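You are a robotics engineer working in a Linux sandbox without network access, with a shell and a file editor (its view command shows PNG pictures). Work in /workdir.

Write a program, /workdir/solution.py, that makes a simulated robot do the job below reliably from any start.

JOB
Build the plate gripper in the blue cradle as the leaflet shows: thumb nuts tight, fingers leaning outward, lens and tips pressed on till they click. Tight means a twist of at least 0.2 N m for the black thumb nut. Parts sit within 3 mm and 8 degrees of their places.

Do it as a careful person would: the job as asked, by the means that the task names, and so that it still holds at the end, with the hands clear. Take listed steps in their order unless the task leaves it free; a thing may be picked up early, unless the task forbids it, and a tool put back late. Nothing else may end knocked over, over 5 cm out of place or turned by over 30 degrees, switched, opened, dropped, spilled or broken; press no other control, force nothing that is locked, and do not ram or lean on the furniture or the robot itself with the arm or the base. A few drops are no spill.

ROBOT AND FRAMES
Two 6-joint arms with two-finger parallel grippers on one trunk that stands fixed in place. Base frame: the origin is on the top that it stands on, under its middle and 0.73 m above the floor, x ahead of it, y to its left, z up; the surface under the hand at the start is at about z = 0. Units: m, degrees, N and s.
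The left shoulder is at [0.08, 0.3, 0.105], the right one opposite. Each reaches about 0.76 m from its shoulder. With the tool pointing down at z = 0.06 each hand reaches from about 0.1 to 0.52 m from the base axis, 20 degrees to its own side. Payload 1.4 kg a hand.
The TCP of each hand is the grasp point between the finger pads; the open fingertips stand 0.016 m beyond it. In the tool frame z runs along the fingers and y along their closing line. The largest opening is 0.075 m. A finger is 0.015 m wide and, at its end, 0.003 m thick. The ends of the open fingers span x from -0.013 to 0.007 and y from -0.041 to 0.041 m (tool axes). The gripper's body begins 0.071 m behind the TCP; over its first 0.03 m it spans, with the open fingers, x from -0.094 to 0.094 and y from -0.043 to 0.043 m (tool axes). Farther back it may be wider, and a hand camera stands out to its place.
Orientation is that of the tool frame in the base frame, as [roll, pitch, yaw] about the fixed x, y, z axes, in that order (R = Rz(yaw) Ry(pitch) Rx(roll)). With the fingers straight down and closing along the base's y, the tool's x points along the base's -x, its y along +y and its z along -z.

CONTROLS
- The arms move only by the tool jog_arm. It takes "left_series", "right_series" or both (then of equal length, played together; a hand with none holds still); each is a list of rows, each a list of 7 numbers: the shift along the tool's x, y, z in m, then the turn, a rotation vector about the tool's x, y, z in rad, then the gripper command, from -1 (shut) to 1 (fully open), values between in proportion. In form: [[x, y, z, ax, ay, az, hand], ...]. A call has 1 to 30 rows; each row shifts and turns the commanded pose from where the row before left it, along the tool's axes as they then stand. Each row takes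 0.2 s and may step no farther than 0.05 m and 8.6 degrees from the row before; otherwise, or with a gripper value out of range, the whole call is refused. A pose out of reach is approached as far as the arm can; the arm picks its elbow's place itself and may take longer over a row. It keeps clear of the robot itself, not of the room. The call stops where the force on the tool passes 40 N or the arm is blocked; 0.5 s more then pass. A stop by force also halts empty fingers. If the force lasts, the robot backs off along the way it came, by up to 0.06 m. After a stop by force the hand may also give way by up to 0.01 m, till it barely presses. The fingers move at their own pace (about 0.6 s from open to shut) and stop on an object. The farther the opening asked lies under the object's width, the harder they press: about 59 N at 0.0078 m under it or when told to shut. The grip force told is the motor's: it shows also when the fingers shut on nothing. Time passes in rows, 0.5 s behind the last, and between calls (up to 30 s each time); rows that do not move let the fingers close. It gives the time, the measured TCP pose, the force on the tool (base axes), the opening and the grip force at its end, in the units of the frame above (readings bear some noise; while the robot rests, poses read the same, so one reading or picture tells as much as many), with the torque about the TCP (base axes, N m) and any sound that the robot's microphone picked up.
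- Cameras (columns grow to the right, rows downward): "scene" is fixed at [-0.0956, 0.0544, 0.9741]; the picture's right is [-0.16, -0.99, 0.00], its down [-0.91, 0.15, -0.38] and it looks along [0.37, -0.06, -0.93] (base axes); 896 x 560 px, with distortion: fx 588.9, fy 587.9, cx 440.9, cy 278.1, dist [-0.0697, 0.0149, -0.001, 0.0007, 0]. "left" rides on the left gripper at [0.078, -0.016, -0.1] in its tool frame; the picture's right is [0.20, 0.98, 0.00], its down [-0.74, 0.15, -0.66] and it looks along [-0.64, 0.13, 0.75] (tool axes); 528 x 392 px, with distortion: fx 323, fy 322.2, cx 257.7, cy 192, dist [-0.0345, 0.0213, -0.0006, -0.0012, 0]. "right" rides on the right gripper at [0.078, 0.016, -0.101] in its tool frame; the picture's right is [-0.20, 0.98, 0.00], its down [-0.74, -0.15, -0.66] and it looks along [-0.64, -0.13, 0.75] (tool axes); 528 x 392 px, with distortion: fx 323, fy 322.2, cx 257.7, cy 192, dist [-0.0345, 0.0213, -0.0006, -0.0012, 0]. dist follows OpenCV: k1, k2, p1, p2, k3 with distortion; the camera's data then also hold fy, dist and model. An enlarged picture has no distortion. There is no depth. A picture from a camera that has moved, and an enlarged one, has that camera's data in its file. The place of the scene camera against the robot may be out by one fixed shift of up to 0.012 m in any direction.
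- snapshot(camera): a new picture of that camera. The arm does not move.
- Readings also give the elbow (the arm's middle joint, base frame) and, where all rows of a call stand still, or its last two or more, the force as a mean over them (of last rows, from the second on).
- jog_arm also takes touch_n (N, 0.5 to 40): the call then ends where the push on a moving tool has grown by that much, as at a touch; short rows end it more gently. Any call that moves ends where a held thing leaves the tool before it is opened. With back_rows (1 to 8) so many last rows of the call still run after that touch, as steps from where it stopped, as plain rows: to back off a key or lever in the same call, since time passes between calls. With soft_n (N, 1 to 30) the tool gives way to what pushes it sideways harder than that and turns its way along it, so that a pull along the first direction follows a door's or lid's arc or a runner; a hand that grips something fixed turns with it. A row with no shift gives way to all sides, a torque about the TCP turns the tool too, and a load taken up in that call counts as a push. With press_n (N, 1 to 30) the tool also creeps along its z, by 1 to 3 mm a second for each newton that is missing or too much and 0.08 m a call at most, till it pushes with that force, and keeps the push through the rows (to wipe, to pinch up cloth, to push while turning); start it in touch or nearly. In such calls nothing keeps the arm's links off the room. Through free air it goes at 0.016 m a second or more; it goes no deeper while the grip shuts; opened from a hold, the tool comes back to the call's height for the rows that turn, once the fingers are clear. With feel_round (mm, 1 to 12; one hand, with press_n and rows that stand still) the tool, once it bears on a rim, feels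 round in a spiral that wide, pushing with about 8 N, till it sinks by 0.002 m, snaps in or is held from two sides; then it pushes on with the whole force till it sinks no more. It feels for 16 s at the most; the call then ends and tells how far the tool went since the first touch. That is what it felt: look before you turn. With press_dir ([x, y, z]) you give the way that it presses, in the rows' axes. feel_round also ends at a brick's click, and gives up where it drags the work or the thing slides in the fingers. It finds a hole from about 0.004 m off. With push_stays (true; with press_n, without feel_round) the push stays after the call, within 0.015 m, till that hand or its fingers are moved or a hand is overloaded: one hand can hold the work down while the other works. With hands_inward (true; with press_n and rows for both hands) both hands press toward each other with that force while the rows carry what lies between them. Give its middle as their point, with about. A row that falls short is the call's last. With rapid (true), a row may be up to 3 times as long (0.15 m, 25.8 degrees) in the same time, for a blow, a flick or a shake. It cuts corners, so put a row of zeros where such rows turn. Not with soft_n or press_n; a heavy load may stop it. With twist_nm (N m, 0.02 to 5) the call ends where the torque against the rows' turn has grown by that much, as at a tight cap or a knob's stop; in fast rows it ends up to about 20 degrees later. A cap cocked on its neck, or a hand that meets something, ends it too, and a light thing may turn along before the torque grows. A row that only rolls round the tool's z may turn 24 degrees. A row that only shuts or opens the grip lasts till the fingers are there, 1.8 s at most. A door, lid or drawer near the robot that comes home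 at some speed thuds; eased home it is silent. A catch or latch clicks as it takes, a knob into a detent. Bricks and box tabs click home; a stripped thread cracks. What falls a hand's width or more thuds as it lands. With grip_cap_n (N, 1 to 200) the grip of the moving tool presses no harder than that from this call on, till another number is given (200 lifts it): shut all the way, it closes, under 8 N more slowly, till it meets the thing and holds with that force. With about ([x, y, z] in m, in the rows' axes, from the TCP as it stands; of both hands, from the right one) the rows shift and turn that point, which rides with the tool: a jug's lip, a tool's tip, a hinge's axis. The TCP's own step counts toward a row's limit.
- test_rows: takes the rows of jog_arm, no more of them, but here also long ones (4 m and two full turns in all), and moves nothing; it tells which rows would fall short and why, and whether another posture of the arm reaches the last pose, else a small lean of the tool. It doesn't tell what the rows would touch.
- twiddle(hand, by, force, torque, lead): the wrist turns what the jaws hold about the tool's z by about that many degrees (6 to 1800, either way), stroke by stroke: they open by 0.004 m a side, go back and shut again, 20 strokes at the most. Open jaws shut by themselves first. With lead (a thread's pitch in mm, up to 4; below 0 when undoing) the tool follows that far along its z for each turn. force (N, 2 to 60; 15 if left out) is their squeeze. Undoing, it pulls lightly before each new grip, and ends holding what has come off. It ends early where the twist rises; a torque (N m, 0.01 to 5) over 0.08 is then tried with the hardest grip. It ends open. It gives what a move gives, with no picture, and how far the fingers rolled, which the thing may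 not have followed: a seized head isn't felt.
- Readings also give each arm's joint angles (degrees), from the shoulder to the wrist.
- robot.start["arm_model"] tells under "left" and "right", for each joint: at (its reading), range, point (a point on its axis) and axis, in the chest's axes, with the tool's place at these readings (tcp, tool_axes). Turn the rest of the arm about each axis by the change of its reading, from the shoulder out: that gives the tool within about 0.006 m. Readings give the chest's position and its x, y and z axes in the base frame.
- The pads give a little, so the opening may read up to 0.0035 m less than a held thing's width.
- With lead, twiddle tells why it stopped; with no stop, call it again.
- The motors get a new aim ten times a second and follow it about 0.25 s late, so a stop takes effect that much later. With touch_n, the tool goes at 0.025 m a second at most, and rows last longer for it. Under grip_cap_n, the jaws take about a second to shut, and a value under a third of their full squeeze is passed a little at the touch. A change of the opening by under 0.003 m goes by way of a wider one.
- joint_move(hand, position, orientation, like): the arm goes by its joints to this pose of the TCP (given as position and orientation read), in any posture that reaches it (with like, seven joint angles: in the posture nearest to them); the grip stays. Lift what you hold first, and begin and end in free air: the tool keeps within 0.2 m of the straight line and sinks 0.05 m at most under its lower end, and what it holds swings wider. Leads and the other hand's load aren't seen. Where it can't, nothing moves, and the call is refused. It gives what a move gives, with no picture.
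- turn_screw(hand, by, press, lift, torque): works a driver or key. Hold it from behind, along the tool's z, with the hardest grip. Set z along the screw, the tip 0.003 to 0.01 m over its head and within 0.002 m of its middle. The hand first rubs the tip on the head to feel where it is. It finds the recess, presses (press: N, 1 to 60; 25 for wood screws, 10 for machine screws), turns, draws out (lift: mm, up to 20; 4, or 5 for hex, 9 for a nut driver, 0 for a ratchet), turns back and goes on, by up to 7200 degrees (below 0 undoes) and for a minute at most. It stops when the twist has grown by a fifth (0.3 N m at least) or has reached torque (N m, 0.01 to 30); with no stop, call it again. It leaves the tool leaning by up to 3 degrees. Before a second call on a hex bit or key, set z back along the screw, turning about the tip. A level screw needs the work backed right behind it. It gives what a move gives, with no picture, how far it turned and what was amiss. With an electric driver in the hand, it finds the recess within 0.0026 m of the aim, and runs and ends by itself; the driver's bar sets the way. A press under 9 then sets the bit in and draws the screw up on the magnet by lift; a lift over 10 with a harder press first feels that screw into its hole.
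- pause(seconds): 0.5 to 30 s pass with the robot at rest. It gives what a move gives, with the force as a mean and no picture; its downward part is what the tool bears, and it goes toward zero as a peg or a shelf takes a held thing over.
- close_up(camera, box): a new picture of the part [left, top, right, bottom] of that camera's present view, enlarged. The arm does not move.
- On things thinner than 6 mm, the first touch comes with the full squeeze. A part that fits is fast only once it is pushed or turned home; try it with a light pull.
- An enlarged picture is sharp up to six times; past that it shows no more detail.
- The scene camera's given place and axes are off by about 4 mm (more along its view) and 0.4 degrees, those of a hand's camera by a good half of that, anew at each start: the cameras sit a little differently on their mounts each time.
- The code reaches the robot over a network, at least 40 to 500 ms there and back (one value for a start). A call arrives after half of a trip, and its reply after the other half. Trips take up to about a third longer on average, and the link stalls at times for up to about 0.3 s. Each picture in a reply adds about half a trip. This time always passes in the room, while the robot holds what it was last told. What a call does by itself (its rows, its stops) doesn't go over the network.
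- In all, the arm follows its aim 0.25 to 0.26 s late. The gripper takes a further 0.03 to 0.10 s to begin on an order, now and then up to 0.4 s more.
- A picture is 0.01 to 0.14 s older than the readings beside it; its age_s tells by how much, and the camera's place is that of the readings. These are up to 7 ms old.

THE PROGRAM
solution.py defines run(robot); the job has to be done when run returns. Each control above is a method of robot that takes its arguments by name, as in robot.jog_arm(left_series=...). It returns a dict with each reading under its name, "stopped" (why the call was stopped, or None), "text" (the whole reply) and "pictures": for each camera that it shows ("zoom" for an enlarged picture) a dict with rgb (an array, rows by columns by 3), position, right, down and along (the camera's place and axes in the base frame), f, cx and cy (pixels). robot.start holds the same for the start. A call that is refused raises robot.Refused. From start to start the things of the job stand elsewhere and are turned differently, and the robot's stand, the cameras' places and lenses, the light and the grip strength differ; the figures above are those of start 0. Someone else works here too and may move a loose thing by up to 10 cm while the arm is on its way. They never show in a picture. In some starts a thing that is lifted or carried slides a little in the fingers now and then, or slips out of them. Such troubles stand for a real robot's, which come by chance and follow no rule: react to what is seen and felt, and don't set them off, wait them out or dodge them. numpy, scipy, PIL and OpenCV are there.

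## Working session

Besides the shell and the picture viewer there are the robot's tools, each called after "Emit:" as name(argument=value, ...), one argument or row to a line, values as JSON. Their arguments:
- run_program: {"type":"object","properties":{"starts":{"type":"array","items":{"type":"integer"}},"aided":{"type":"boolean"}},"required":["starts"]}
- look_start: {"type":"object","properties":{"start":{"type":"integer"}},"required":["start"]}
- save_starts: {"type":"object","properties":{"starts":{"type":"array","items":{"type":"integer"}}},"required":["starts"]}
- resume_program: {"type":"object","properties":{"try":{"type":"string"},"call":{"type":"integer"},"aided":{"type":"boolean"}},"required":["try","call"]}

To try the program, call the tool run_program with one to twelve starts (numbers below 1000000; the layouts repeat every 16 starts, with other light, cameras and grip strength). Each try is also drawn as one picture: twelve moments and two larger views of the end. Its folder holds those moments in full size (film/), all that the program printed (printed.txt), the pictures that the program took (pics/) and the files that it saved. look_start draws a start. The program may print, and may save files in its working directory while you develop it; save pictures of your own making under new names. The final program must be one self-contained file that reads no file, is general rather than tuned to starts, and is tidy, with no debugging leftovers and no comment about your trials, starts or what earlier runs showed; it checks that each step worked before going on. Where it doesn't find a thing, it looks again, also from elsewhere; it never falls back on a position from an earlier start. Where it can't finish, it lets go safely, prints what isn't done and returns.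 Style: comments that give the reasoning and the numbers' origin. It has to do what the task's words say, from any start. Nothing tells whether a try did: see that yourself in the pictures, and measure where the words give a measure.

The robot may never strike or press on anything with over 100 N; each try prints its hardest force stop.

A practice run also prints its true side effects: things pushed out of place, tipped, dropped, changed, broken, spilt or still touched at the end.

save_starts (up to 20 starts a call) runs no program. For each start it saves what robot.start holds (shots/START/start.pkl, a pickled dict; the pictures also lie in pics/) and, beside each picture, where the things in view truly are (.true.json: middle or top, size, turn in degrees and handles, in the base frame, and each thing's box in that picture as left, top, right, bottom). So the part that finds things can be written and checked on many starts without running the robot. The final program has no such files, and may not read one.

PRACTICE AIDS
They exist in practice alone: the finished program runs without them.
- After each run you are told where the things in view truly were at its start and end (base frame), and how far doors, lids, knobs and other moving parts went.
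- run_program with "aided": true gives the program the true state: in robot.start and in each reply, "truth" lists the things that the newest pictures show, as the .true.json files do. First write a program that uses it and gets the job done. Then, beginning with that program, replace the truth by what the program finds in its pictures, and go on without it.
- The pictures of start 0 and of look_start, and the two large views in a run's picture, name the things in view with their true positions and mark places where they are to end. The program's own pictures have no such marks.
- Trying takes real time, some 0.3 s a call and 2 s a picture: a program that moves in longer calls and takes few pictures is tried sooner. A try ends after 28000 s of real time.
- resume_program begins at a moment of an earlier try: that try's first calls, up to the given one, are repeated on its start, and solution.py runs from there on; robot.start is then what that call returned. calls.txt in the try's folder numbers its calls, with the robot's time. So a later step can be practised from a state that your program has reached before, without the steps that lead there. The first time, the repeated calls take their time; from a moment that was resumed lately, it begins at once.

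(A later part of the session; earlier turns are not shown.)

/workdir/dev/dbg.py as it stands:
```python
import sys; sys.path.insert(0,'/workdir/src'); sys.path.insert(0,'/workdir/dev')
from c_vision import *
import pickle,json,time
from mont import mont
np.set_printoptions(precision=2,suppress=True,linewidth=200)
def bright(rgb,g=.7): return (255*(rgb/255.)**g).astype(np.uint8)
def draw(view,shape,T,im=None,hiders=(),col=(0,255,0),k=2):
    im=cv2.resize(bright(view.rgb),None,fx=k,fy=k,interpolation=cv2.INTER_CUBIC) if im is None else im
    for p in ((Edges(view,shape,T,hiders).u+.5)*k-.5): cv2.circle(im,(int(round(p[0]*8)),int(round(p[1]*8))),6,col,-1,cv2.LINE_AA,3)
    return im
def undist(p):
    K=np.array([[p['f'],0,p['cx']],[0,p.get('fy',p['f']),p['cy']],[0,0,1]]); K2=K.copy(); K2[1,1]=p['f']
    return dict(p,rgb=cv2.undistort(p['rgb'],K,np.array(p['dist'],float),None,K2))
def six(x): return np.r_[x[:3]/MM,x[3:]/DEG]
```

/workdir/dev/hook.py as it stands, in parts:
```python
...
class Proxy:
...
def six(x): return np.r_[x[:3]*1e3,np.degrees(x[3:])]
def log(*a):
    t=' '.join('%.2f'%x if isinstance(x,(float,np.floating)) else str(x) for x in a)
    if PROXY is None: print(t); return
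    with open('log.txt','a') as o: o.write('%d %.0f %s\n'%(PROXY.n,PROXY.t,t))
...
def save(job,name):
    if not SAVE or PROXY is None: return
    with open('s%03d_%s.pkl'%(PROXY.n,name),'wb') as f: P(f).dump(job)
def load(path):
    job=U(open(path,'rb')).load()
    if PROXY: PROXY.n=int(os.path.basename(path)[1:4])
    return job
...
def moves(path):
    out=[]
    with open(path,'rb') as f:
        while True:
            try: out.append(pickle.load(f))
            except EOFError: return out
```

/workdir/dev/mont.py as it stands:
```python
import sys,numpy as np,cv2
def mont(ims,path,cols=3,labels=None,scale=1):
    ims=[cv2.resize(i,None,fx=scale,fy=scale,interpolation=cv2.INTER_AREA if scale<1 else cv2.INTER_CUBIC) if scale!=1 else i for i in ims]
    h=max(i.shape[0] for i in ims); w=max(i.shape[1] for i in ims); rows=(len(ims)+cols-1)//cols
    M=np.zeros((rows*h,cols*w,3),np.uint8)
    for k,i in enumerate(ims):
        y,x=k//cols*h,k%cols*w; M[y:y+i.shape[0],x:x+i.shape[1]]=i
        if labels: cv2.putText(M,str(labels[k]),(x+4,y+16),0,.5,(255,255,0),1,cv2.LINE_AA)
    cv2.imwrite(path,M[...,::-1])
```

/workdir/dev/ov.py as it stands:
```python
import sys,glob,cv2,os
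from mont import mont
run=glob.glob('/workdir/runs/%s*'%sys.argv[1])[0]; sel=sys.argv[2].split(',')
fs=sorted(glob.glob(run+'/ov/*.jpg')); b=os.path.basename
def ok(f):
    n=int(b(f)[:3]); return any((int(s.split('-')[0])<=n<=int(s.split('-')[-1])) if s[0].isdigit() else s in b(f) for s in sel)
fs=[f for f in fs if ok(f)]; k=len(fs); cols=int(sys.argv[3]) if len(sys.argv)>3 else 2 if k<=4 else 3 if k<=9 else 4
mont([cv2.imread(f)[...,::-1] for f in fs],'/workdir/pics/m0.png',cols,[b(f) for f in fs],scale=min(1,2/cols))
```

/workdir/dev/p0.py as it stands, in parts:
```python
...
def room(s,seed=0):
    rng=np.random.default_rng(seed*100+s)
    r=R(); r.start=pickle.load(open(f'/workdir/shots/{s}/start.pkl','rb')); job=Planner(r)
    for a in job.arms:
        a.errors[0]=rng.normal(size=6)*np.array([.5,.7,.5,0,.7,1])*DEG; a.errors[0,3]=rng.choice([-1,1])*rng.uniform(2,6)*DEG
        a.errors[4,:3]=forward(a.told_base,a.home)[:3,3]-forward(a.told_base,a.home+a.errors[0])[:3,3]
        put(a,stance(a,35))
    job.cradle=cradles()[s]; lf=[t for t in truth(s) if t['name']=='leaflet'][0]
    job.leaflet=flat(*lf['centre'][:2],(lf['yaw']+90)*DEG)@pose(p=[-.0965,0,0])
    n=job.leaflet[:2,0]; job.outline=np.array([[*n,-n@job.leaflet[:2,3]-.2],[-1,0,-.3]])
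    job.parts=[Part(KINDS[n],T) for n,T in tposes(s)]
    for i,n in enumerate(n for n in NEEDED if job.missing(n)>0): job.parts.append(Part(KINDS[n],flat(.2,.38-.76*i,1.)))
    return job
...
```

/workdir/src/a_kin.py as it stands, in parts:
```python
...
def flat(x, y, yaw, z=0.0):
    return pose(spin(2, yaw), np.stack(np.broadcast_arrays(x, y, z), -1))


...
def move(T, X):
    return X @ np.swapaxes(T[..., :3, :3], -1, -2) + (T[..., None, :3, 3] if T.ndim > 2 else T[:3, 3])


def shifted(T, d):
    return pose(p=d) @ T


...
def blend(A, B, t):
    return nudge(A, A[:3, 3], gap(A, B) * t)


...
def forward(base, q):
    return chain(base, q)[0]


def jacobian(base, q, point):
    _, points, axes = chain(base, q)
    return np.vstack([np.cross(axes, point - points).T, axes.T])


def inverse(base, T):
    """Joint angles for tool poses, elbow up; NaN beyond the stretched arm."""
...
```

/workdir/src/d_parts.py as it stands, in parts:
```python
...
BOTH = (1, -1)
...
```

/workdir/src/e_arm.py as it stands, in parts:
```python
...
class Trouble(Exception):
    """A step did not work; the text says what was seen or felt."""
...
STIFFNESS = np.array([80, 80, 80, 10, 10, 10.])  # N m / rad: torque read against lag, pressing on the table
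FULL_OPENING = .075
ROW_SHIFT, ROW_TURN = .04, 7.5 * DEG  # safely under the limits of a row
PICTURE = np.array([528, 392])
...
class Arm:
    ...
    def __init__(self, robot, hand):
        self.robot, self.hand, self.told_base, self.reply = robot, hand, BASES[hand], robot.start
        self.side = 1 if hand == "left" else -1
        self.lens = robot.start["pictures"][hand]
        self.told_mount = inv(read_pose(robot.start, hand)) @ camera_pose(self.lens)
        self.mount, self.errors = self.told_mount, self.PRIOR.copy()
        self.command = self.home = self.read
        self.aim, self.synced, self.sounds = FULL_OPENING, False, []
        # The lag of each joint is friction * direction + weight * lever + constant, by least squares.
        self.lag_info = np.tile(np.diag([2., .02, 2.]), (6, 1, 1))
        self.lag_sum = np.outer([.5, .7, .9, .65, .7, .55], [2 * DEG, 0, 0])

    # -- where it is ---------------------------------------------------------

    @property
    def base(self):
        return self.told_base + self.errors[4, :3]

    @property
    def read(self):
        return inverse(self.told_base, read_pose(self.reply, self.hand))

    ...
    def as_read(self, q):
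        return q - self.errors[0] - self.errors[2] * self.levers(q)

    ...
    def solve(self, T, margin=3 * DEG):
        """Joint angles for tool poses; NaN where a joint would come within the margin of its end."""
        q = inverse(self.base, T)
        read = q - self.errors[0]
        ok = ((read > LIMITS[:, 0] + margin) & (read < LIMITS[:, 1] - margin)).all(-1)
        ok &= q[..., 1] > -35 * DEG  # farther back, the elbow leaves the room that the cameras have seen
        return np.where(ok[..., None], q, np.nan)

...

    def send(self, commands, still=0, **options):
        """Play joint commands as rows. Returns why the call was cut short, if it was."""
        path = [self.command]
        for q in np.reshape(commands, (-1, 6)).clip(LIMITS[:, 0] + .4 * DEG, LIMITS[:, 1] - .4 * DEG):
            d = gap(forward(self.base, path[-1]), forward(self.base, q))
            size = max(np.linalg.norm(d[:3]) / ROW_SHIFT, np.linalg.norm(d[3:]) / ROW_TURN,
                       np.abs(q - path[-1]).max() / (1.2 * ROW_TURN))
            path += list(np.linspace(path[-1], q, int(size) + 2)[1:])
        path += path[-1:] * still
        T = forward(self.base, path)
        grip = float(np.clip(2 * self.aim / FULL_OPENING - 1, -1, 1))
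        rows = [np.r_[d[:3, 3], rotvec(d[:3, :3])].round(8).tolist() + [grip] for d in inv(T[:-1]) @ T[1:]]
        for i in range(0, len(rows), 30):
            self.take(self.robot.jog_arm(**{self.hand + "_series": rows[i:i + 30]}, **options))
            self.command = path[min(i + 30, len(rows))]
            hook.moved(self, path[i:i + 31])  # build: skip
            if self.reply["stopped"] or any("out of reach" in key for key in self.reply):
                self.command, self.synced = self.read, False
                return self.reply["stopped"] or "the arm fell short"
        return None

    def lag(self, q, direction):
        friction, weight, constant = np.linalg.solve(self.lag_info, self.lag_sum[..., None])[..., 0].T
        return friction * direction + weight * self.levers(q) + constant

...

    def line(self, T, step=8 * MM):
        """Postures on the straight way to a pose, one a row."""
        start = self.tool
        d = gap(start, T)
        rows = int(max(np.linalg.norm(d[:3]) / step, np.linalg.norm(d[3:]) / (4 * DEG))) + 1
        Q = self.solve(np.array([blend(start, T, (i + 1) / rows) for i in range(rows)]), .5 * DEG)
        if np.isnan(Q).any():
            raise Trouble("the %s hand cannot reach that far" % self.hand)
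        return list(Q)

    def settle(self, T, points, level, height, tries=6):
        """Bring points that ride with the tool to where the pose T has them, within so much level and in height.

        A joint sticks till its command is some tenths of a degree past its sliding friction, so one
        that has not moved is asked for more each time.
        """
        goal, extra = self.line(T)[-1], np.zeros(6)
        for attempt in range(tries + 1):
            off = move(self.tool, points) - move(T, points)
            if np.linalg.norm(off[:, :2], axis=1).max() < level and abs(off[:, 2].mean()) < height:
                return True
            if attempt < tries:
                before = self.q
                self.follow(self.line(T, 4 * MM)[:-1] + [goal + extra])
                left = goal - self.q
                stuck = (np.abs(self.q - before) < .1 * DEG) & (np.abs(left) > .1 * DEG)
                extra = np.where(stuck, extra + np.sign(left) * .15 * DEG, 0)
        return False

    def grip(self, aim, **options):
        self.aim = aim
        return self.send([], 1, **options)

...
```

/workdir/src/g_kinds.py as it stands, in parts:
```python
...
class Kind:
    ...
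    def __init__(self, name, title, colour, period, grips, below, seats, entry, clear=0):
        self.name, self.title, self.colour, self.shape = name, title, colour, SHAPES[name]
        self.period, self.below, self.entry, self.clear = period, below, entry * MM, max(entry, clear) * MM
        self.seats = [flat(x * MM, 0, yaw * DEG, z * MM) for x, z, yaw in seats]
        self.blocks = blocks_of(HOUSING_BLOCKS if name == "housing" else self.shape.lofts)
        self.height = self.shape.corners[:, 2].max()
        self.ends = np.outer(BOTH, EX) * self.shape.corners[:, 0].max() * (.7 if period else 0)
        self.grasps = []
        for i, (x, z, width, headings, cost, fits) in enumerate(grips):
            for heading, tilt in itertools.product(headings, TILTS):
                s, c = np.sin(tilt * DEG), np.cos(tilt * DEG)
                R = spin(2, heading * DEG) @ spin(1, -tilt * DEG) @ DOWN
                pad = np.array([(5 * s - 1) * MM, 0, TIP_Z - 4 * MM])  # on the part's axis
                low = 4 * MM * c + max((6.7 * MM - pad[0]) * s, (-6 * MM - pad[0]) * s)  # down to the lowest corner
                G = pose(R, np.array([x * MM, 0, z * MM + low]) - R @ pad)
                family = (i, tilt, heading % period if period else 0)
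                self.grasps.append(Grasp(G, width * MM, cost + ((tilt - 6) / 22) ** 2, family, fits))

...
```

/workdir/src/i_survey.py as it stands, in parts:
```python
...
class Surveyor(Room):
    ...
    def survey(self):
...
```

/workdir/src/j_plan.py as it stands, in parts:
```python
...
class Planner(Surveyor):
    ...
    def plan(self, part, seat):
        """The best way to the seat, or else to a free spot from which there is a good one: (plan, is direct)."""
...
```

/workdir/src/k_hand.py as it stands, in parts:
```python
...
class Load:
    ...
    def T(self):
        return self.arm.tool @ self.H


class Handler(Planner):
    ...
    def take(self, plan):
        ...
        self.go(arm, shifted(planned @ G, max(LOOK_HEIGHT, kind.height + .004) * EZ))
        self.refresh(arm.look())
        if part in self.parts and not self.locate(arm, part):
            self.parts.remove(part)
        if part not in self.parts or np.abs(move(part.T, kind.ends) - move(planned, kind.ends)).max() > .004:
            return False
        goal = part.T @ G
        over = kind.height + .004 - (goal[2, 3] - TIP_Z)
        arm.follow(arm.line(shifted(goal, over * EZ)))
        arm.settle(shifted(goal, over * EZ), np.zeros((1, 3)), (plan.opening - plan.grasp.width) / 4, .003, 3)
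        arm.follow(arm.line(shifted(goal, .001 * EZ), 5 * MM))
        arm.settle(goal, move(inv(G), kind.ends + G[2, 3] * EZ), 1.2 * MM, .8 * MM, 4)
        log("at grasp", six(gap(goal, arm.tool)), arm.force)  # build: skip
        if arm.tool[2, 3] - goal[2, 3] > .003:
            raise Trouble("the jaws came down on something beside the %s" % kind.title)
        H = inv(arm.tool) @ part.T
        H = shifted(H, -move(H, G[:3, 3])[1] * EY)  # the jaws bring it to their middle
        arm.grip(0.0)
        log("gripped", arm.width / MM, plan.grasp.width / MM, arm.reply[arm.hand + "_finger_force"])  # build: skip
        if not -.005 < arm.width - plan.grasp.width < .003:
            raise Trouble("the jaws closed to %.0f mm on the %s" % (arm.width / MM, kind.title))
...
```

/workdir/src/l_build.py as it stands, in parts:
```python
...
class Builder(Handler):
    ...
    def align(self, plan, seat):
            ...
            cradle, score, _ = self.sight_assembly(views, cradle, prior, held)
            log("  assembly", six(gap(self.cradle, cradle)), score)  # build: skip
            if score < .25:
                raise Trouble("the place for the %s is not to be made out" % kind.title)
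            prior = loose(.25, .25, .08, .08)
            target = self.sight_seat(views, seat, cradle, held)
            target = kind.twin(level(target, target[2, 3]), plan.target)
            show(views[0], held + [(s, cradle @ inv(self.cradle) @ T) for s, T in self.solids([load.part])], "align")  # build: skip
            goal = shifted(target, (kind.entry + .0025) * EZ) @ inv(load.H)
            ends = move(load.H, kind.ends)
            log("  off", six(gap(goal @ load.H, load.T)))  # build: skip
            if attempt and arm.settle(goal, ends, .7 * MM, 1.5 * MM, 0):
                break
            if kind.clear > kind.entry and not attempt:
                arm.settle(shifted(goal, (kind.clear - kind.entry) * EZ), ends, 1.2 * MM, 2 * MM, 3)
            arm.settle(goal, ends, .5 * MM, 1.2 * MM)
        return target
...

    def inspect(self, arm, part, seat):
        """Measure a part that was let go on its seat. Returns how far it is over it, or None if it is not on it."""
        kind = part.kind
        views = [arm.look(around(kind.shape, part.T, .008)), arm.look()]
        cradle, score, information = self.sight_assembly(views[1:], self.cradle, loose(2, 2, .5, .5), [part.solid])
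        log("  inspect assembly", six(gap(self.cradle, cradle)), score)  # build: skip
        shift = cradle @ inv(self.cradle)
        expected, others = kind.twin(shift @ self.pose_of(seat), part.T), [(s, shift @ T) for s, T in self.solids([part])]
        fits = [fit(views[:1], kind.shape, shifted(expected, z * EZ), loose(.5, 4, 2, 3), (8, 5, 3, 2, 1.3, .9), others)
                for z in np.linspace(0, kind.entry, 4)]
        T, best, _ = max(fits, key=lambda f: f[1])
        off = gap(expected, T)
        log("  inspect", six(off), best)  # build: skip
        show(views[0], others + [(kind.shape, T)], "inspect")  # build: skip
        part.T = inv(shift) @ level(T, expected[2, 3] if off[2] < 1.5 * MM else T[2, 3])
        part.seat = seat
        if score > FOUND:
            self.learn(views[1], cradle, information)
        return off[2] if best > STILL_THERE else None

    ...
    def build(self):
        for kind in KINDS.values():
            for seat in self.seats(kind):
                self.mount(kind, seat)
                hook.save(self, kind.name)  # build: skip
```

```bash
cd /workdir; cut -c1-300 runs/017_start0/log.txt; cd dev; python ov.py 017 start,end
```

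```text
95 206 load [ 0.02 -0.54 -0.47  0.07 -0.1   0.09] 0.61 0.60
95 206 start seen [-0.98 -2.93 14.89 -0.25 -0.   -0.04] model [ 0.15 -2.17 15.23 -0.14  0.14 -0.19] [ 0.   0.6 -1.9] 0.03
97 224 load [-0.08 -0.52 -0.09 -1.65  0.3   0.09] 0.59 0.60
97 224 end seen [-0.16 -2.09 13.6   1.   -0.74  0.06] model [ 1.25 -1.6  13.47  0.9  -0.76  0.2 ] [-0.36  0.1   7.32] 0.03
97 224 55.9, 74.8, -56.0]
right_elbow: [0.1003, -0.2774, 0.3685]
right joints allow a turn about the tool's z of: [190.0, -60.0]
the right tool went since the first touch: [0.0001, -0.0006, 0.0001]
chest position: [0.0, -0.0001, 0.1049]
chest axes: [[1.0, 0.0, 0.0001], [0.0, 1.0, 0.0], [-0.0001, 0.0, 1.0]]
106 239 load [ 0.02 -0.31  0.02 -0.39 -0.04 -0.29] 0.62 0.60
106 239 start seen [ 1.43 -1.28 19.11 -0.39 -0.48 -0.32] model [ 1.65 -0.03 19.19 -0.34 -0.33 -0.38] [-0.9 -0.1 -2.3] 0.03
108 258 load [-0.12 -0.25  0.07 -0.64  0.21  0.37] 0.60 0.60
108 258 end seen [ 0.73 -1.25 13.5   1.12 -0.39  0.51] model [ 1.84 -0.28 13.43  1.01 -0.35  0.67] [-0.43 -0.1   7.31] 0.03
108 258 5, 55.5, 73.6, -56.7]
right_elbow: [0.0986, -0.2778, 0.3678]
right joints allow a turn about the tool's z of: [190.0, -60.0]
the right tool went since the first touch: [0.0, -0.0008, 0.0003]
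chest position: [0.0, -0.0001, 0.1049]
chest axes: [[1.0, 0.0, 0.0001], [0.0, 1.0, 0.0], [-0.0001, 0.0, 1.0]]
117 271 load [ 0.02 -0.07  0.01 -0.07 -0.04 -0.15] 0.60 0.60
117 271 start seen [ 0.67 -3.29 15.32 -0.63  0.04 -0.19] model [ 0.57 -1.14 15.41 -0.51  0.22 -0.01] [ 1.8  0.4 -1.5] 0.03
119 290 load [ 0.07 -0.09  0.01 -0.32 -0.07 -0.22] 0.60 0.60
119 290 end seen [ 1.21 -1.81 13.73  2.05 -0.3  -0.46] model [ 2.45 -1.35 13.51  1.91 -0.32 -0.44] [-0.59 -0.14  7.39] 0.03
119 290  54.9, 72.4, -56.8]
right_elbow: [0.095, -0.2807, 0.3667]
right joints allow a turn about the tool's z of: [190.0, -60.0]
the right tool went since the first touch: [0.0001, -0.0007, 0.0004]
chest position: [0.0, -0.0001, 0.1049]
chest axes: [[1.0, 0.0, 0.0001], [0.0, 1.0, 0.0], [-0.0001, 0.0, 1.0]]
128 303 load [-0.04 -0.25  0.06 -0.2   0.05  0.15] 0.60 0.60
128 303 start seen [-0.78 -1.33 16.41 -0.48  0.08 -0.  ] model [-0.28 -0.41 16.61 -0.43  0.26 -0.06] [-0.8 -0.2 -1.8] 0.03
130 323 load [-0.03 -0.26  0.13  0.   -0.02 -0.21] 0.63 0.60
130 323 end seen [ 0.38  1.14  0.34  2.17 -1.19 -0.34] model [ 1.25  2.3   0.29  1.94 -1.13 -0.19] [-0.41 -0.47  6.95] 0.03
130 323 2, 50.6, 72.7, -56.2]
right_elbow: [0.0963, -0.2752, 0.3689]
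right joints allow a turn about the tool's z of: [190.0, -60.0]
the right tool went since the first touch: [0.0, -0.0005, 0.0003]
chest position: [0.0, -0.0001, 0.1049]
chest axes: [[1.0, 0.0, 0.0001], [0.0, 1.0, 0.0], [-0.0001, 0.0, 1.0]]
139 338 load [-0.02  0.11 -0.04 -0.02  0.03  0.28] 0.60 0.60
139 338 start seen [-3.9  -3.99 17.08 -0.34  0.11  0.27] model [-3.55 -2.55 17.19 -0.17  0.34  0.23] [-0.8 -1.3 -0.9] 0.03
141 356 load [-0.02  0.26 -0.07  0.12  0.06  0.19] 0.58 0.60
141 356 end seen [-2.64 -1.33 13.88  2.03 -0.46  0.38] model [-0.72 -1.31 13.77  1.9  -0.4   0.21] [-0.61 -0.63  7.37] 0.03
141 356 54.6, 72.4, -56.7]
right_elbow: [0.0942, -0.2811, 0.3698]
right joints allow a turn about the tool's z of: [190.0, -60.0]
the right tool went since the first touch: [-0.0001, 0.0001, 0.0001]
chest position: [0.0, -0.0001, 0.1049]
chest axes: [[1.0, 0.0, 0.0001], [0.0, 1.0, 0.0], [-0.0001, 0.0, 1.0]]
```

```bash
cd /workdir/dev; cat > d3.py <<'E'
from dbg import *; import hook
from l_build import *
job=hook.load('../runs/014_start0/s086_aligned.pkl'); a=job.load.arm
print(np.linalg.solve(a.lag_info,a.lag_sum[...,None])[...,0].T/DEG)
M=hook.moves('../runs/017_start0/moves.pkl'); prev=None
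for m in M[:24]:
    P=m['path']
    if prev is not None: print(m['n'],len(P)-1,'ahead-q0',(P[-2]-prev['read'])/DEG,'moved',(m['q']-prev['q'])/DEG,'lag',(P[-2]-m['read'])/DEG,'relaxed',(P[-1]-m['read'])/DEG)
    prev=m
E
python d3.py
```

```text
[[ 0.48  0.44  0.81  0.5   0.87  0.32]
 [ 0.    1.2  -0.29 -0.16 -2.44  0.  ]
 [-0.23 -0.26  0.01 -0.05  0.05 -0.11]]
89 4 ahead-q0 [ 0.39 -0.61  0.85 -0.9   1.   -0.2 ] moved [-0.01  0.09  0.17  0.06  0.05 -0.08] lag [ 0.43 -0.7   0.68 -0.93  0.96 -0.11] relaxed [-0.05 -0.26 -0.13 -0.44  0.09 -0.11]
90 4 ahead-q0 [ 0.58 -0.85 -0.13 -1.08  0.96 -0.11] moved [ 0.18 -0.01  0.   -0.04  0.3   0.  ] lag [ 0.41 -0.84 -0.13 -1.04  0.68 -0.11] relaxed [-0.07 -0.4  -0.13 -0.55 -0.19 -0.11]
91 4 ahead-q0 [-0.22 -0.99 -0.13 -1.19 -1.05 -0.11] moved [-0.1  -0.07  0.09 -0.42 -0.23  0.04] lag [-0.1  -0.92 -0.22 -0.78 -0.84 -0.15] relaxed [-0.1  -0.48 -0.22 -0.29  0.03 -0.15]
92 4 ahead-q0 [-0.1  -1.07 -1.17  0.01  0.03 -0.15] moved [-0.17  0.    0.   -0.03  0.    0.  ] lag [-0.   -1.08 -1.17  0.01  0.03 -0.15] relaxed [-0.   -0.64 -0.36  0.01  0.03 -0.15]
93 4 ahead-q0 [ 0.48 -1.23 -1.32  0.01  0.03 -0.15] moved [-0.04  0.03 -0.07  0.06 -0.   -0.03] lag [ 0.5  -1.25 -1.24 -0.04  0.03 -0.13] relaxed [ 0.02 -0.81 -0.44 -0.04  0.03 -0.13]
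94 4 ahead-q0 [ 0.65 -1.4  -0.94 -0.04  0.03 -0.13] moved [ 0.02 -0.07  0.04 -0.07  0.06 -0.  ] lag [ 0.57 -1.33 -1.    0.02 -0.03 -0.12] relaxed [ 0.09 -0.89 -0.19  0.02 -0.03 -0.12]
98 5 ahead-q0 [-1.34 -2.62  1.32 -1.7  -1.77 -1.16] moved [-1.   -2.09  2.95 -3.14 -1.63 -1.  ] lag [-0.16 -0.54 -1.61  1.4  -0.13 -0.16] relaxed [-0.16 -0.1  -0.8   0.91 -0.13 -0.16]
100 5 ahead-q0 [ 0.94  1.41 -2.88  2.53  1.21  0.93] moved [ 0.42  0.89 -1.36  2.18  0.54  0.29] lag [ 0.44  0.52 -1.52  0.41  0.67  0.56] relaxed [-0.04  0.09 -0.72 -0.08 -0.19  0.24]
101 5 ahead-q0 [ 0.45  0.09 -1.61 -0.09 -1.06  0.56] moved [-0.05 -0.06 -0.23 -0.09 -0.14  0.16] lag [ 0.48  0.15 -1.38 -0.   -0.93  0.42] relaxed [-0.01  0.15 -0.54 -0.   -0.08  0.1 ]
102 4 ahead-q0 [ 0.63  0.15 -1.38 -0.   -0.08  0.42] moved [-0.03  0.01 -0.01  0.02 -0.   -0.06] lag [ 0.58  0.13 -1.37 -0.02 -0.07  0.48] relaxed [ 0.09  0.13 -0.52 -0.02 -0.07  0.15]
103 4 ahead-q0 [ 0.73  0.13 -1.52 -0.02 -0.07  0.63] moved [ 0.18  0.01 -0.01 -0.05  0.01  0.18] lag [ 0.56  0.12 -1.51  0.03 -0.08  0.45] relaxed [ 0.07  0.12 -0.66  0.03 -0.08  0.13]
104 4 ahead-q0 [-0.23  0.12 -1.66  0.03 -0.94  0.3 ] moved [ 0.15  0.04 -0.09  0.04  0.    0.11] lag [-0.19  0.09 -1.57 -0.01 -0.94  0.24] relaxed [-0.19  0.09 -0.73 -0.01 -0.09 -0.09]
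105 4 ahead-q0 [-0.68  0.09 -1.72 -0.01 -0.94 -0.09] moved [-0.14 -0.04 -0.66  0.13  0.03  0.04] lag [-0.59  0.13 -1.08 -0.12 -0.97 -0.12] relaxed [-0.1   0.13 -0.23 -0.12 -0.12 -0.12]
109 5 ahead-q0 [-1.26 -1.39  0.73 -1.09 -1.83 -1.62] moved [-0.82 -0.92  2.54 -2.64 -1.63 -1.46] lag [-0.33 -0.47 -1.8   1.49 -0.2  -0.16] relaxed [-0.33 -0.03 -0.94  1.   -0.2  -0.16]
111 5 ahead-q0 [ 0.67  1.22 -2.77  2.2   1.52  1.23] moved [-0.09  0.95 -1.66  1.98  0.94  0.61] lag [ 0.54  0.27 -1.11  0.29  0.58  0.54] relaxed [ 0.05 -0.16 -0.26 -0.2  -0.27  0.22]
112 4 ahead-q0 [ 0.54 -0.61 -1.13 -0.69 -1.13  0.58] moved [ 0.05 -0.1   0.12 -0.06 -0.23  0.02] lag [ 0.51 -0.51 -1.25 -0.63 -0.91  0.56] relaxed [ 0.02 -0.09 -0.38 -0.15 -0.07  0.22]
113 4 ahead-q0 [ 0.66 -0.66 -1.25 -0.78 -0.07  0.71] moved [ 0.3   0.18 -0.23  0.11  0.06  0.35] lag [ 0.42 -0.84 -1.03 -0.87 -0.12  0.39] relaxed [-0.07 -0.41 -0.17 -0.39 -0.12  0.05]
114 4 ahead-q0 [-0.22 -0.69 -0.17 -0.73 -1.11 -0.1 ] moved [-0.07 -0.04  0.05 -0.05 -0.23  0.02] lag [-0.11 -0.65 -0.21 -0.68 -0.89 -0.09] relaxed [-0.11 -0.23 -0.21 -0.2  -0.05 -0.09]
115 4 ahead-q0 [-0.11 -0.8  -1.08 -0.83  0.94 -0.09] moved [-0.06 -0.01  0.    0.04  0.37 -0.01] lag [-0.08 -0.79 -1.08 -0.86  0.58 -0.08] relaxed [-0.08 -0.36 -0.22 -0.38 -0.26 -0.08]
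116 4 ahead-q0 [ 0.41 -0.94 -1.08 -1.01 -1.09 -0.08] moved [ 0.22 -0.08  0.12 -0.16 -0.03 -0.05] lag [ 0.28 -0.86 -1.19 -0.85 -1.06 -0.04] relaxed [-0.21 -0.43 -0.33 -0.37 -0.23 -0.04]
120 5 ahead-q0 [-1.71 -1.97  0.55 -1.02 -2.3  -1.13] moved [-1.28 -1.5   2.4  -2.57 -2.09 -1.04] lag [-0.37 -0.48 -1.84  1.48 -0.22 -0.08] relaxed [-0.37 -0.05 -0.98  0.99 -0.22 -0.08]
122 5 ahead-q0 [ 1.89  1.59 -3.32  2.75  2.29  1.33] moved [ 0.88  1.12 -1.97  2.56  1.48  0.71] lag [ 0.68  0.47 -1.35  0.26  0.81  0.56] relaxed [ 0.19  0.04 -0.49 -0.22 -0.03  0.21]
123 5 ahead-q0 [ 0.73  0.04 -1.39 -0.7  -0.03  0.58] moved [ 0.28 -0.01 -0.2  -0.02 -0.11  0.13] lag [ 0.55  0.05 -1.19 -0.68  0.07  0.47] relaxed [ 0.04  0.05 -0.31 -0.21  0.07  0.11]
```

```bash
cd /workdir/src; python - <<'E'
s=open('e_arm.py').read()
a=s.index("        # The lag of each joint is friction"); b=s.index("    # -- where it is")
s=s[:a]+'''        # How far each joint stays behind its command, going up and going down: on average, and where it last stopped.
        self.lags = np.outer(BOTH, [.45, .8, .9, .65, .7, .55]) * DEG
        self.last_way, self.last_lag = np.zeros(6), np.zeros(6)

'''+s[b:]
a=s.index("    def lag(self, q, direction):"); b=s.index("    def line(self")
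s=s[:a]+'''    def lag(self, way):
        """The lag for joints that go up (1) or down (-1); for those at rest (0), the middle of their friction."""
        return self.lags.mean(0) + way * (self.lags[0] - self.lags[1]) / 2

    def play(self, commands, way, rest, **options):
        """Send commands. With a rest, wait for the slow wrist, then ease off so that no joint creeps on."""
        before = self.q
        stopped = self.send(commands + (commands[-1:] * 2 + [rest] if rest is not None else commands[-1:]), **options)
        if stopped:
            raise Trouble(stopped)
        if rest is None:
            self.last_way = np.zeros(6)
            return
        lag, moved = commands[-1] - self.as_read(self.q), np.abs(self.q - before) > .12 * DEG
        sound = (way != 0) & (way * lag < 2.2 * DEG)  # beyond that, something other than friction held it
        self.last_lag = np.where(way != 0, lag + ~moved * way * .1 * DEG, self.last_lag)
        self.last_way = np.where(way != 0, way * sound, self.last_way)
        self.lags += .2 * (lag - self.lags) * (np.array(BOTH)[:, None] == way) * (sound & moved)

    def follow(self, path, forces=None, point=np.zeros(3), ease=True, **options):
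        """Go through true joint angles, one a row, pushing with the forces (base axes) at a point of the tool."""
        last, way, commands = self.q, np.zeros(6), []
        for i, q in enumerate(path):
            moved = np.abs(q - last) > .1 * DEG
            way, last = np.where(moved, np.sign(q - last), way), np.where(moved, q, last)
            commands.append(self.as_read(q) + self.lag(way))
            if forces is not None:
                commands[-1] += forces[i] @ jacobian(self.base, q, move(forward(self.base, q), point))[:3] / STIFFNESS
        self.play(commands, way, self.as_read(path[-1]) + self.lag(0) if ease else None, **options)

    def shove(self, step):
        """Turn some joints by small angles; the others keep their command and stay put."""
        way, goal = np.sign(step), self.as_read(self.q + step)
        lag = np.where(way == self.last_way, self.last_lag, self.lag(way))
        self.play([np.where(way, goal + lag, self.command)], way, np.where(way, goal + self.lag(0), self.command))

'''+s[b:]
a=s.index("    def settle(self"); b=s.index("    def grip(self")
s=s[:a]+'''    def miss(self, T, point, tolerance):
        """The way to the pose T at a point of the tool, and the joints' effect, both in units of the tolerance.

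        The tolerance is level and in height (mm), and of tilt and yaw (degrees).
        """
        tool, scale = self.tool, np.array(tolerance)[[0, 0, 1, 2, 2, 3]] * np.repeat([MM, DEG], 3)
        way = np.r_[move(T, point) - move(tool, point), gap(tool, T)[3:]] / scale
        return way, jacobian(self.base, self.q, move(tool, point)) / scale[:, None]

    def within(self, T, point, tolerance):
        way = self.miss(T, point, tolerance)[0]
        return max(np.hypot(*way[:2]), abs(way[2]), np.hypot(*way[3:5]), abs(way[5])) < 1

    def settle(self, T, point, tolerance, tries=12):
        """Bring the tool to the pose T. Every joint that moves adds its scatter, so few are moved."""
        if np.linalg.norm(gap(self.tool, T)[:3]) > 7 * MM:
            self.follow(self.line(T, 5 * MM))
        for _ in range(tries):
            if self.within(T, point, tolerance):
                return True
            way, J = self.miss(T, point, tolerance)
            options = []
            for chosen in list(itertools.product((0, 1), repeat=6))[1:]:
                A = J * chosen
                step = np.linalg.solve(A.T @ A + np.eye(6) / (2 * DEG) ** 2, A.T @ way)
                options.append((np.sum((way - A @ step) ** 2) + np.sum((A * SCATTER) ** 2), step))
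            step = min(options, key=lambda option: option[0])[1]
            log("    trim", way, step / DEG)  # build: skip
            self.shove(step)
        return self.within(T, point, tolerance)

'''+s[b:]
s=s.replace('''FULL_OPENING = .075
''','''SCATTER = np.array([.17, .15, .2, .11, .1, .1]) * DEG  # of where a joint stops: its friction varies along its way
FULL_OPENING = .075
''')
s=s.replace("def send(self, commands, still=0, **options):","def send(self, commands, **options):")
s=s.replace("        path += path[-1:] * still\n","")
s=s.replace("return self.send([], 1, **options)","return self.send([self.command], **options)")
open('e_arm.py','w').write(s)

s=open('g_kinds.py').read()
s=s.replace('''        self.ends = np.outer(BOTH, EX) * self.shape.corners[:, 0].max() * (.7 if period else 0)
''','''        self.ends = np.outer(BOTH, EX) * self.shape.corners[:, 0].max() * (.8 if period else 0)
        self.swing = min(MM / max(self.ends[0, 0], 1e-9), 5 * DEG)  # the yaw that moves its ends by 1 mm
''')
open('g_kinds.py','w').write(s)

s=open('k_hand.py').read()
a=s.index("        arm.follow(arm.line(shifted(goal, over * EZ)))"); b=s.index('''        log("at grasp"''')
s=s[:a]+'''        space = (plan.opening - plan.grasp.width) / MM / 2
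        arm.settle(shifted(goal, over * EZ), np.zeros(3), (space / 2.5, 4, 1.5, 3))
        arm.follow(arm.line(shifted(goal, .001 * EZ), 5 * MM))
        arm.settle(goal, np.zeros(3), (1.2, .9, .8, min(2, 2 * kind.swing / DEG)))
'''+s[b:]
open('k_hand.py','w').write(s)

s=open('l_build.py').read()
a=s.index("            goal = shifted(target, (kind.entry + .0025)"); b=s.index("    def inspect(")
s=s[:a]+'''            # The last 2.5 mm are gone by the shoulder alone, which leaves the other joints where they are.
            q = arm.line(shifted(target, kind.entry * EZ) @ inv(load.H))[-1]
            goal, foot = forward(arm.base, q + self.dip(q, -2.5 * MM)), load.H[:3, 3]
            tolerance = np.array([.45, 1.3, .9, .45 * kind.swing / DEG])
            log("  off", six(gap(goal @ load.H, load.T)))  # build: skip
            if attempt and arm.within(goal, foot, 1.3 * tolerance):
                break
            if kind.clear > kind.entry and not attempt:
                arm.settle(shifted(goal, (kind.clear - kind.entry + .002) * EZ), foot, 2.5 * tolerance)
            arm.settle(goal, foot, tolerance)
        return target

    def dip(self, q, depth):
        """The turn of the shoulder that lowers the load by so much."""
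        arm = self.load.arm
        return np.eye(6)[1] * depth / -jacobian(arm.base, q, (forward(arm.base, q) @ self.load.H)[:3, 3])[2, 1]

    def press(self, goal, force, cone=0.0, rows=4):
        """Push the load to a pose with a force that leans by cone and circles, and ease off.

        A lean under the parts' friction cannot slide the load off a flat rim, but it works it down a chamfer.
        """
        load, arm = self.load, self.load.arm
        t = np.arange(1, rows + 1)
        sway = cone * np.minimum(t / 5, 1) * np.minimum((rows - t) / 3, 1)
        forces = force * np.minimum(t / 3, 1)[:, None] * np.c_[sway * np.cos(t * .7), sway * np.sin(t * .7), -t / t]
        path = [blend(load.T, goal, min(1.5 * i / rows, 1)) @ flat(0, 0, 2.5 * s * load.kind.swing * np.sin(i * 1.1))
                for i, s in zip(t, sway)]
        arm.follow(list(inverse(arm.base, np.array(path) @ inv(load.H))), forces, load.H[:3, 3], ease=False)
        log("  pressed", six(gap(goal, load.T)), arm.force, arm.sounds)  # build: skip
        arm.follow([arm.q] * 2, -np.outer([force / 2, 1], EZ), load.H[:3, 3], ease=False)

    def insert(self, target):
        """Lower the load into its fit; True if it got to its seat."""
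        load, arm, entry = self.load, self.load.arm, self.load.kind.entry

        def height():
            return load.T[2, 3] - target[2, 3]

        for _ in range(3):
            arm.shove(self.dip(arm.q, height() - entry + 2 * MM))
            log("  dipped", six(gap(target, load.T)), arm.force, arm.sounds)  # build: skip
            if height() < entry + .5 * MM:
                break
        if height() > entry - 2.5 * MM:
            self.press(shifted(target, (entry - 2 * MM) * EZ), 5, .45, 24)
            log("  coned", six(gap(target, load.T)), arm.force, arm.sounds)  # build: skip
        for force in (2, 5):
            if .8 * MM < height() < entry - 2.5 * MM:
                self.press(shifted(target, -MM * EZ), force, .3, 16)
                log("  pushed", six(gap(target, load.T)), arm.force, arm.sounds)  # build: skip
        return height() < 1.5 * MM

'''+s[b:]
open('l_build.py','w').write(s)
s=open('../dev/hook.py').read()
s=s.replace("    if PROXY: PROXY.n=","    for a in job.arms:\n        if not hasattr(a,'lags'): a.lags=np.radians(np.outer([1,-1],[.45,.8,.9,.65,.7,.55])); a.last_way=np.zeros(6); a.last_lag=np.zeros(6)\n    if PROXY: PROXY.n=")
open('../dev/hook.py','w').write(s)
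E
cat > ../dev/stub.sh <<'E'
#!/bin/bash
# stub.sh RESUME_PKL|None "stop kinds"
R=$1; [ "$R" != None ] && R="'$(ls /workdir/runs/$1)'"
cat > /workdir/solution.py <<F
import sys; sys.path[:0]=['/workdir/src','/workdir/dev']
from l_build import *
import hook,time,traceback
RESUME=$R
hook.STOP='$2'.split()
def run(robot):
    r=hook.Proxy(robot); t0=time.time(); c0=time.process_time()
    try:
        if RESUME: job=hook.load(RESUME)
        else:
            job=Builder(r); job.survey(); hook.save(job,'survey')
        job.build()
    except (Exception,SystemExit): log(traceback.format_exc()); print(traceback.format_exc()[-150:])
    print('calls',r.n,'sim',r.t,'real',round(time.time()-t0),'cpu',round(time.process_time()-c0))
F
cd /workdir; python -c "import solution"; grep RESUME= solution.py
E
chmod +x ../dev/stub.sh; ../dev/stub.sh 012_start0/s063_survey.pkl nut
```

```text
RESUME='/workdir/runs/012_start0/s063_survey.pkl'
```

Emit:
resume_program(
  try="012_start0",
  call=63,
)

```text
start 0: the program ran to its end; ended at 396 s after 132 calls; force stops 0; side effects: none; picture: runs/018_start0/film.png
truly, at the start (base frame, m): drive motor middle [0.193, 0.126, 0.025], turned -164.0 degrees; gripper housing middle [0.323, 0.263, 0.02], turned -22.0 degrees; crank disc middle [0.406, 0.086, 0.008], turned 112.0 degrees; gripper cover middle [0.38, -0.088, 0.014], turned -82.0 degrees; jaw slider middle [0.472, -0.058, 0.017], turned -112.0 degrees; gripper finger middle [0.384, -0.281, 0.032], turned 104.0 degrees; jaw slider middle [0.386, -0.221, 0.017], turned -98.0 degrees; gripper finger middle [0.219, -0.21, 0.032], turned 161.0 degrees; lamp lens middle [0.18, -0.316, 0.009], turned 111.0 degrees; black thumb nut middle [0.322,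 0.062, 0.008], turned -141.0 degrees; finger tip middle [0.359, -0.383, 0.009], turned -60.0 degrees; black thumb nut middle [0.441, -0.275, 0.008], turned 70.0 degrees; finger tip middle [0.505, -0.144, 0.009], turned -67.0 degrees; leaflet middle [0.634, -0.12, 0.133], turned -90.0 degrees
truly, at the end (base frame, m): drive motor middle [0.295, -0.12, 0.033], turned -90.0 degrees; gripper housing middle [0.295, -0.12, 0.062], turned -90.0 degrees; crank disc middle [0.406, 0.086, 0.008], turned 112.0 degrees; gripper cover middle [0.38, -0.088, 0.014], turned -82.0 degrees; jaw slider middle [0.472, -0.058, 0.017], turned -112.0 degrees; gripper finger middle [0.384, -0.281, 0.032], turned 104.0 degrees; jaw slider middle [0.386, -0.221, 0.017], turned -98.0 degrees; gripper finger middle [0.219, -0.21, 0.032], turned 161.0 degrees; lamp lens middle [0.18, -0.316, 0.009], turned 111.0 degrees; finger tip middle [0.359, -0.383, 0.009], turned -60.0 degrees; black thumb nut middle [0.441, -0.275, 0.008], turned 70.0 degrees; finger tip middle [0.505, -0.144, 0.009], turned -67.0 degrees; leaflet middle [0.634, -0.12, 0.133], turned -90.0 degrees; standard vial middle [0.285, -0.74, 0.033], turned -90.0 degrees; standard vial middle [0.325, -0.74, 0.033], turned -90.0 degrees; teach pin middle [0.365, -0.74, 0.03], turned -90.0 degrees
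n
    raise Trouble("neither hand can bring the %s to its place" % part.kind.title)
e_arm.Trouble: neither hand can bring the crank disc to its place

calls 195 sim 395.2 real 287 cpu 25
```

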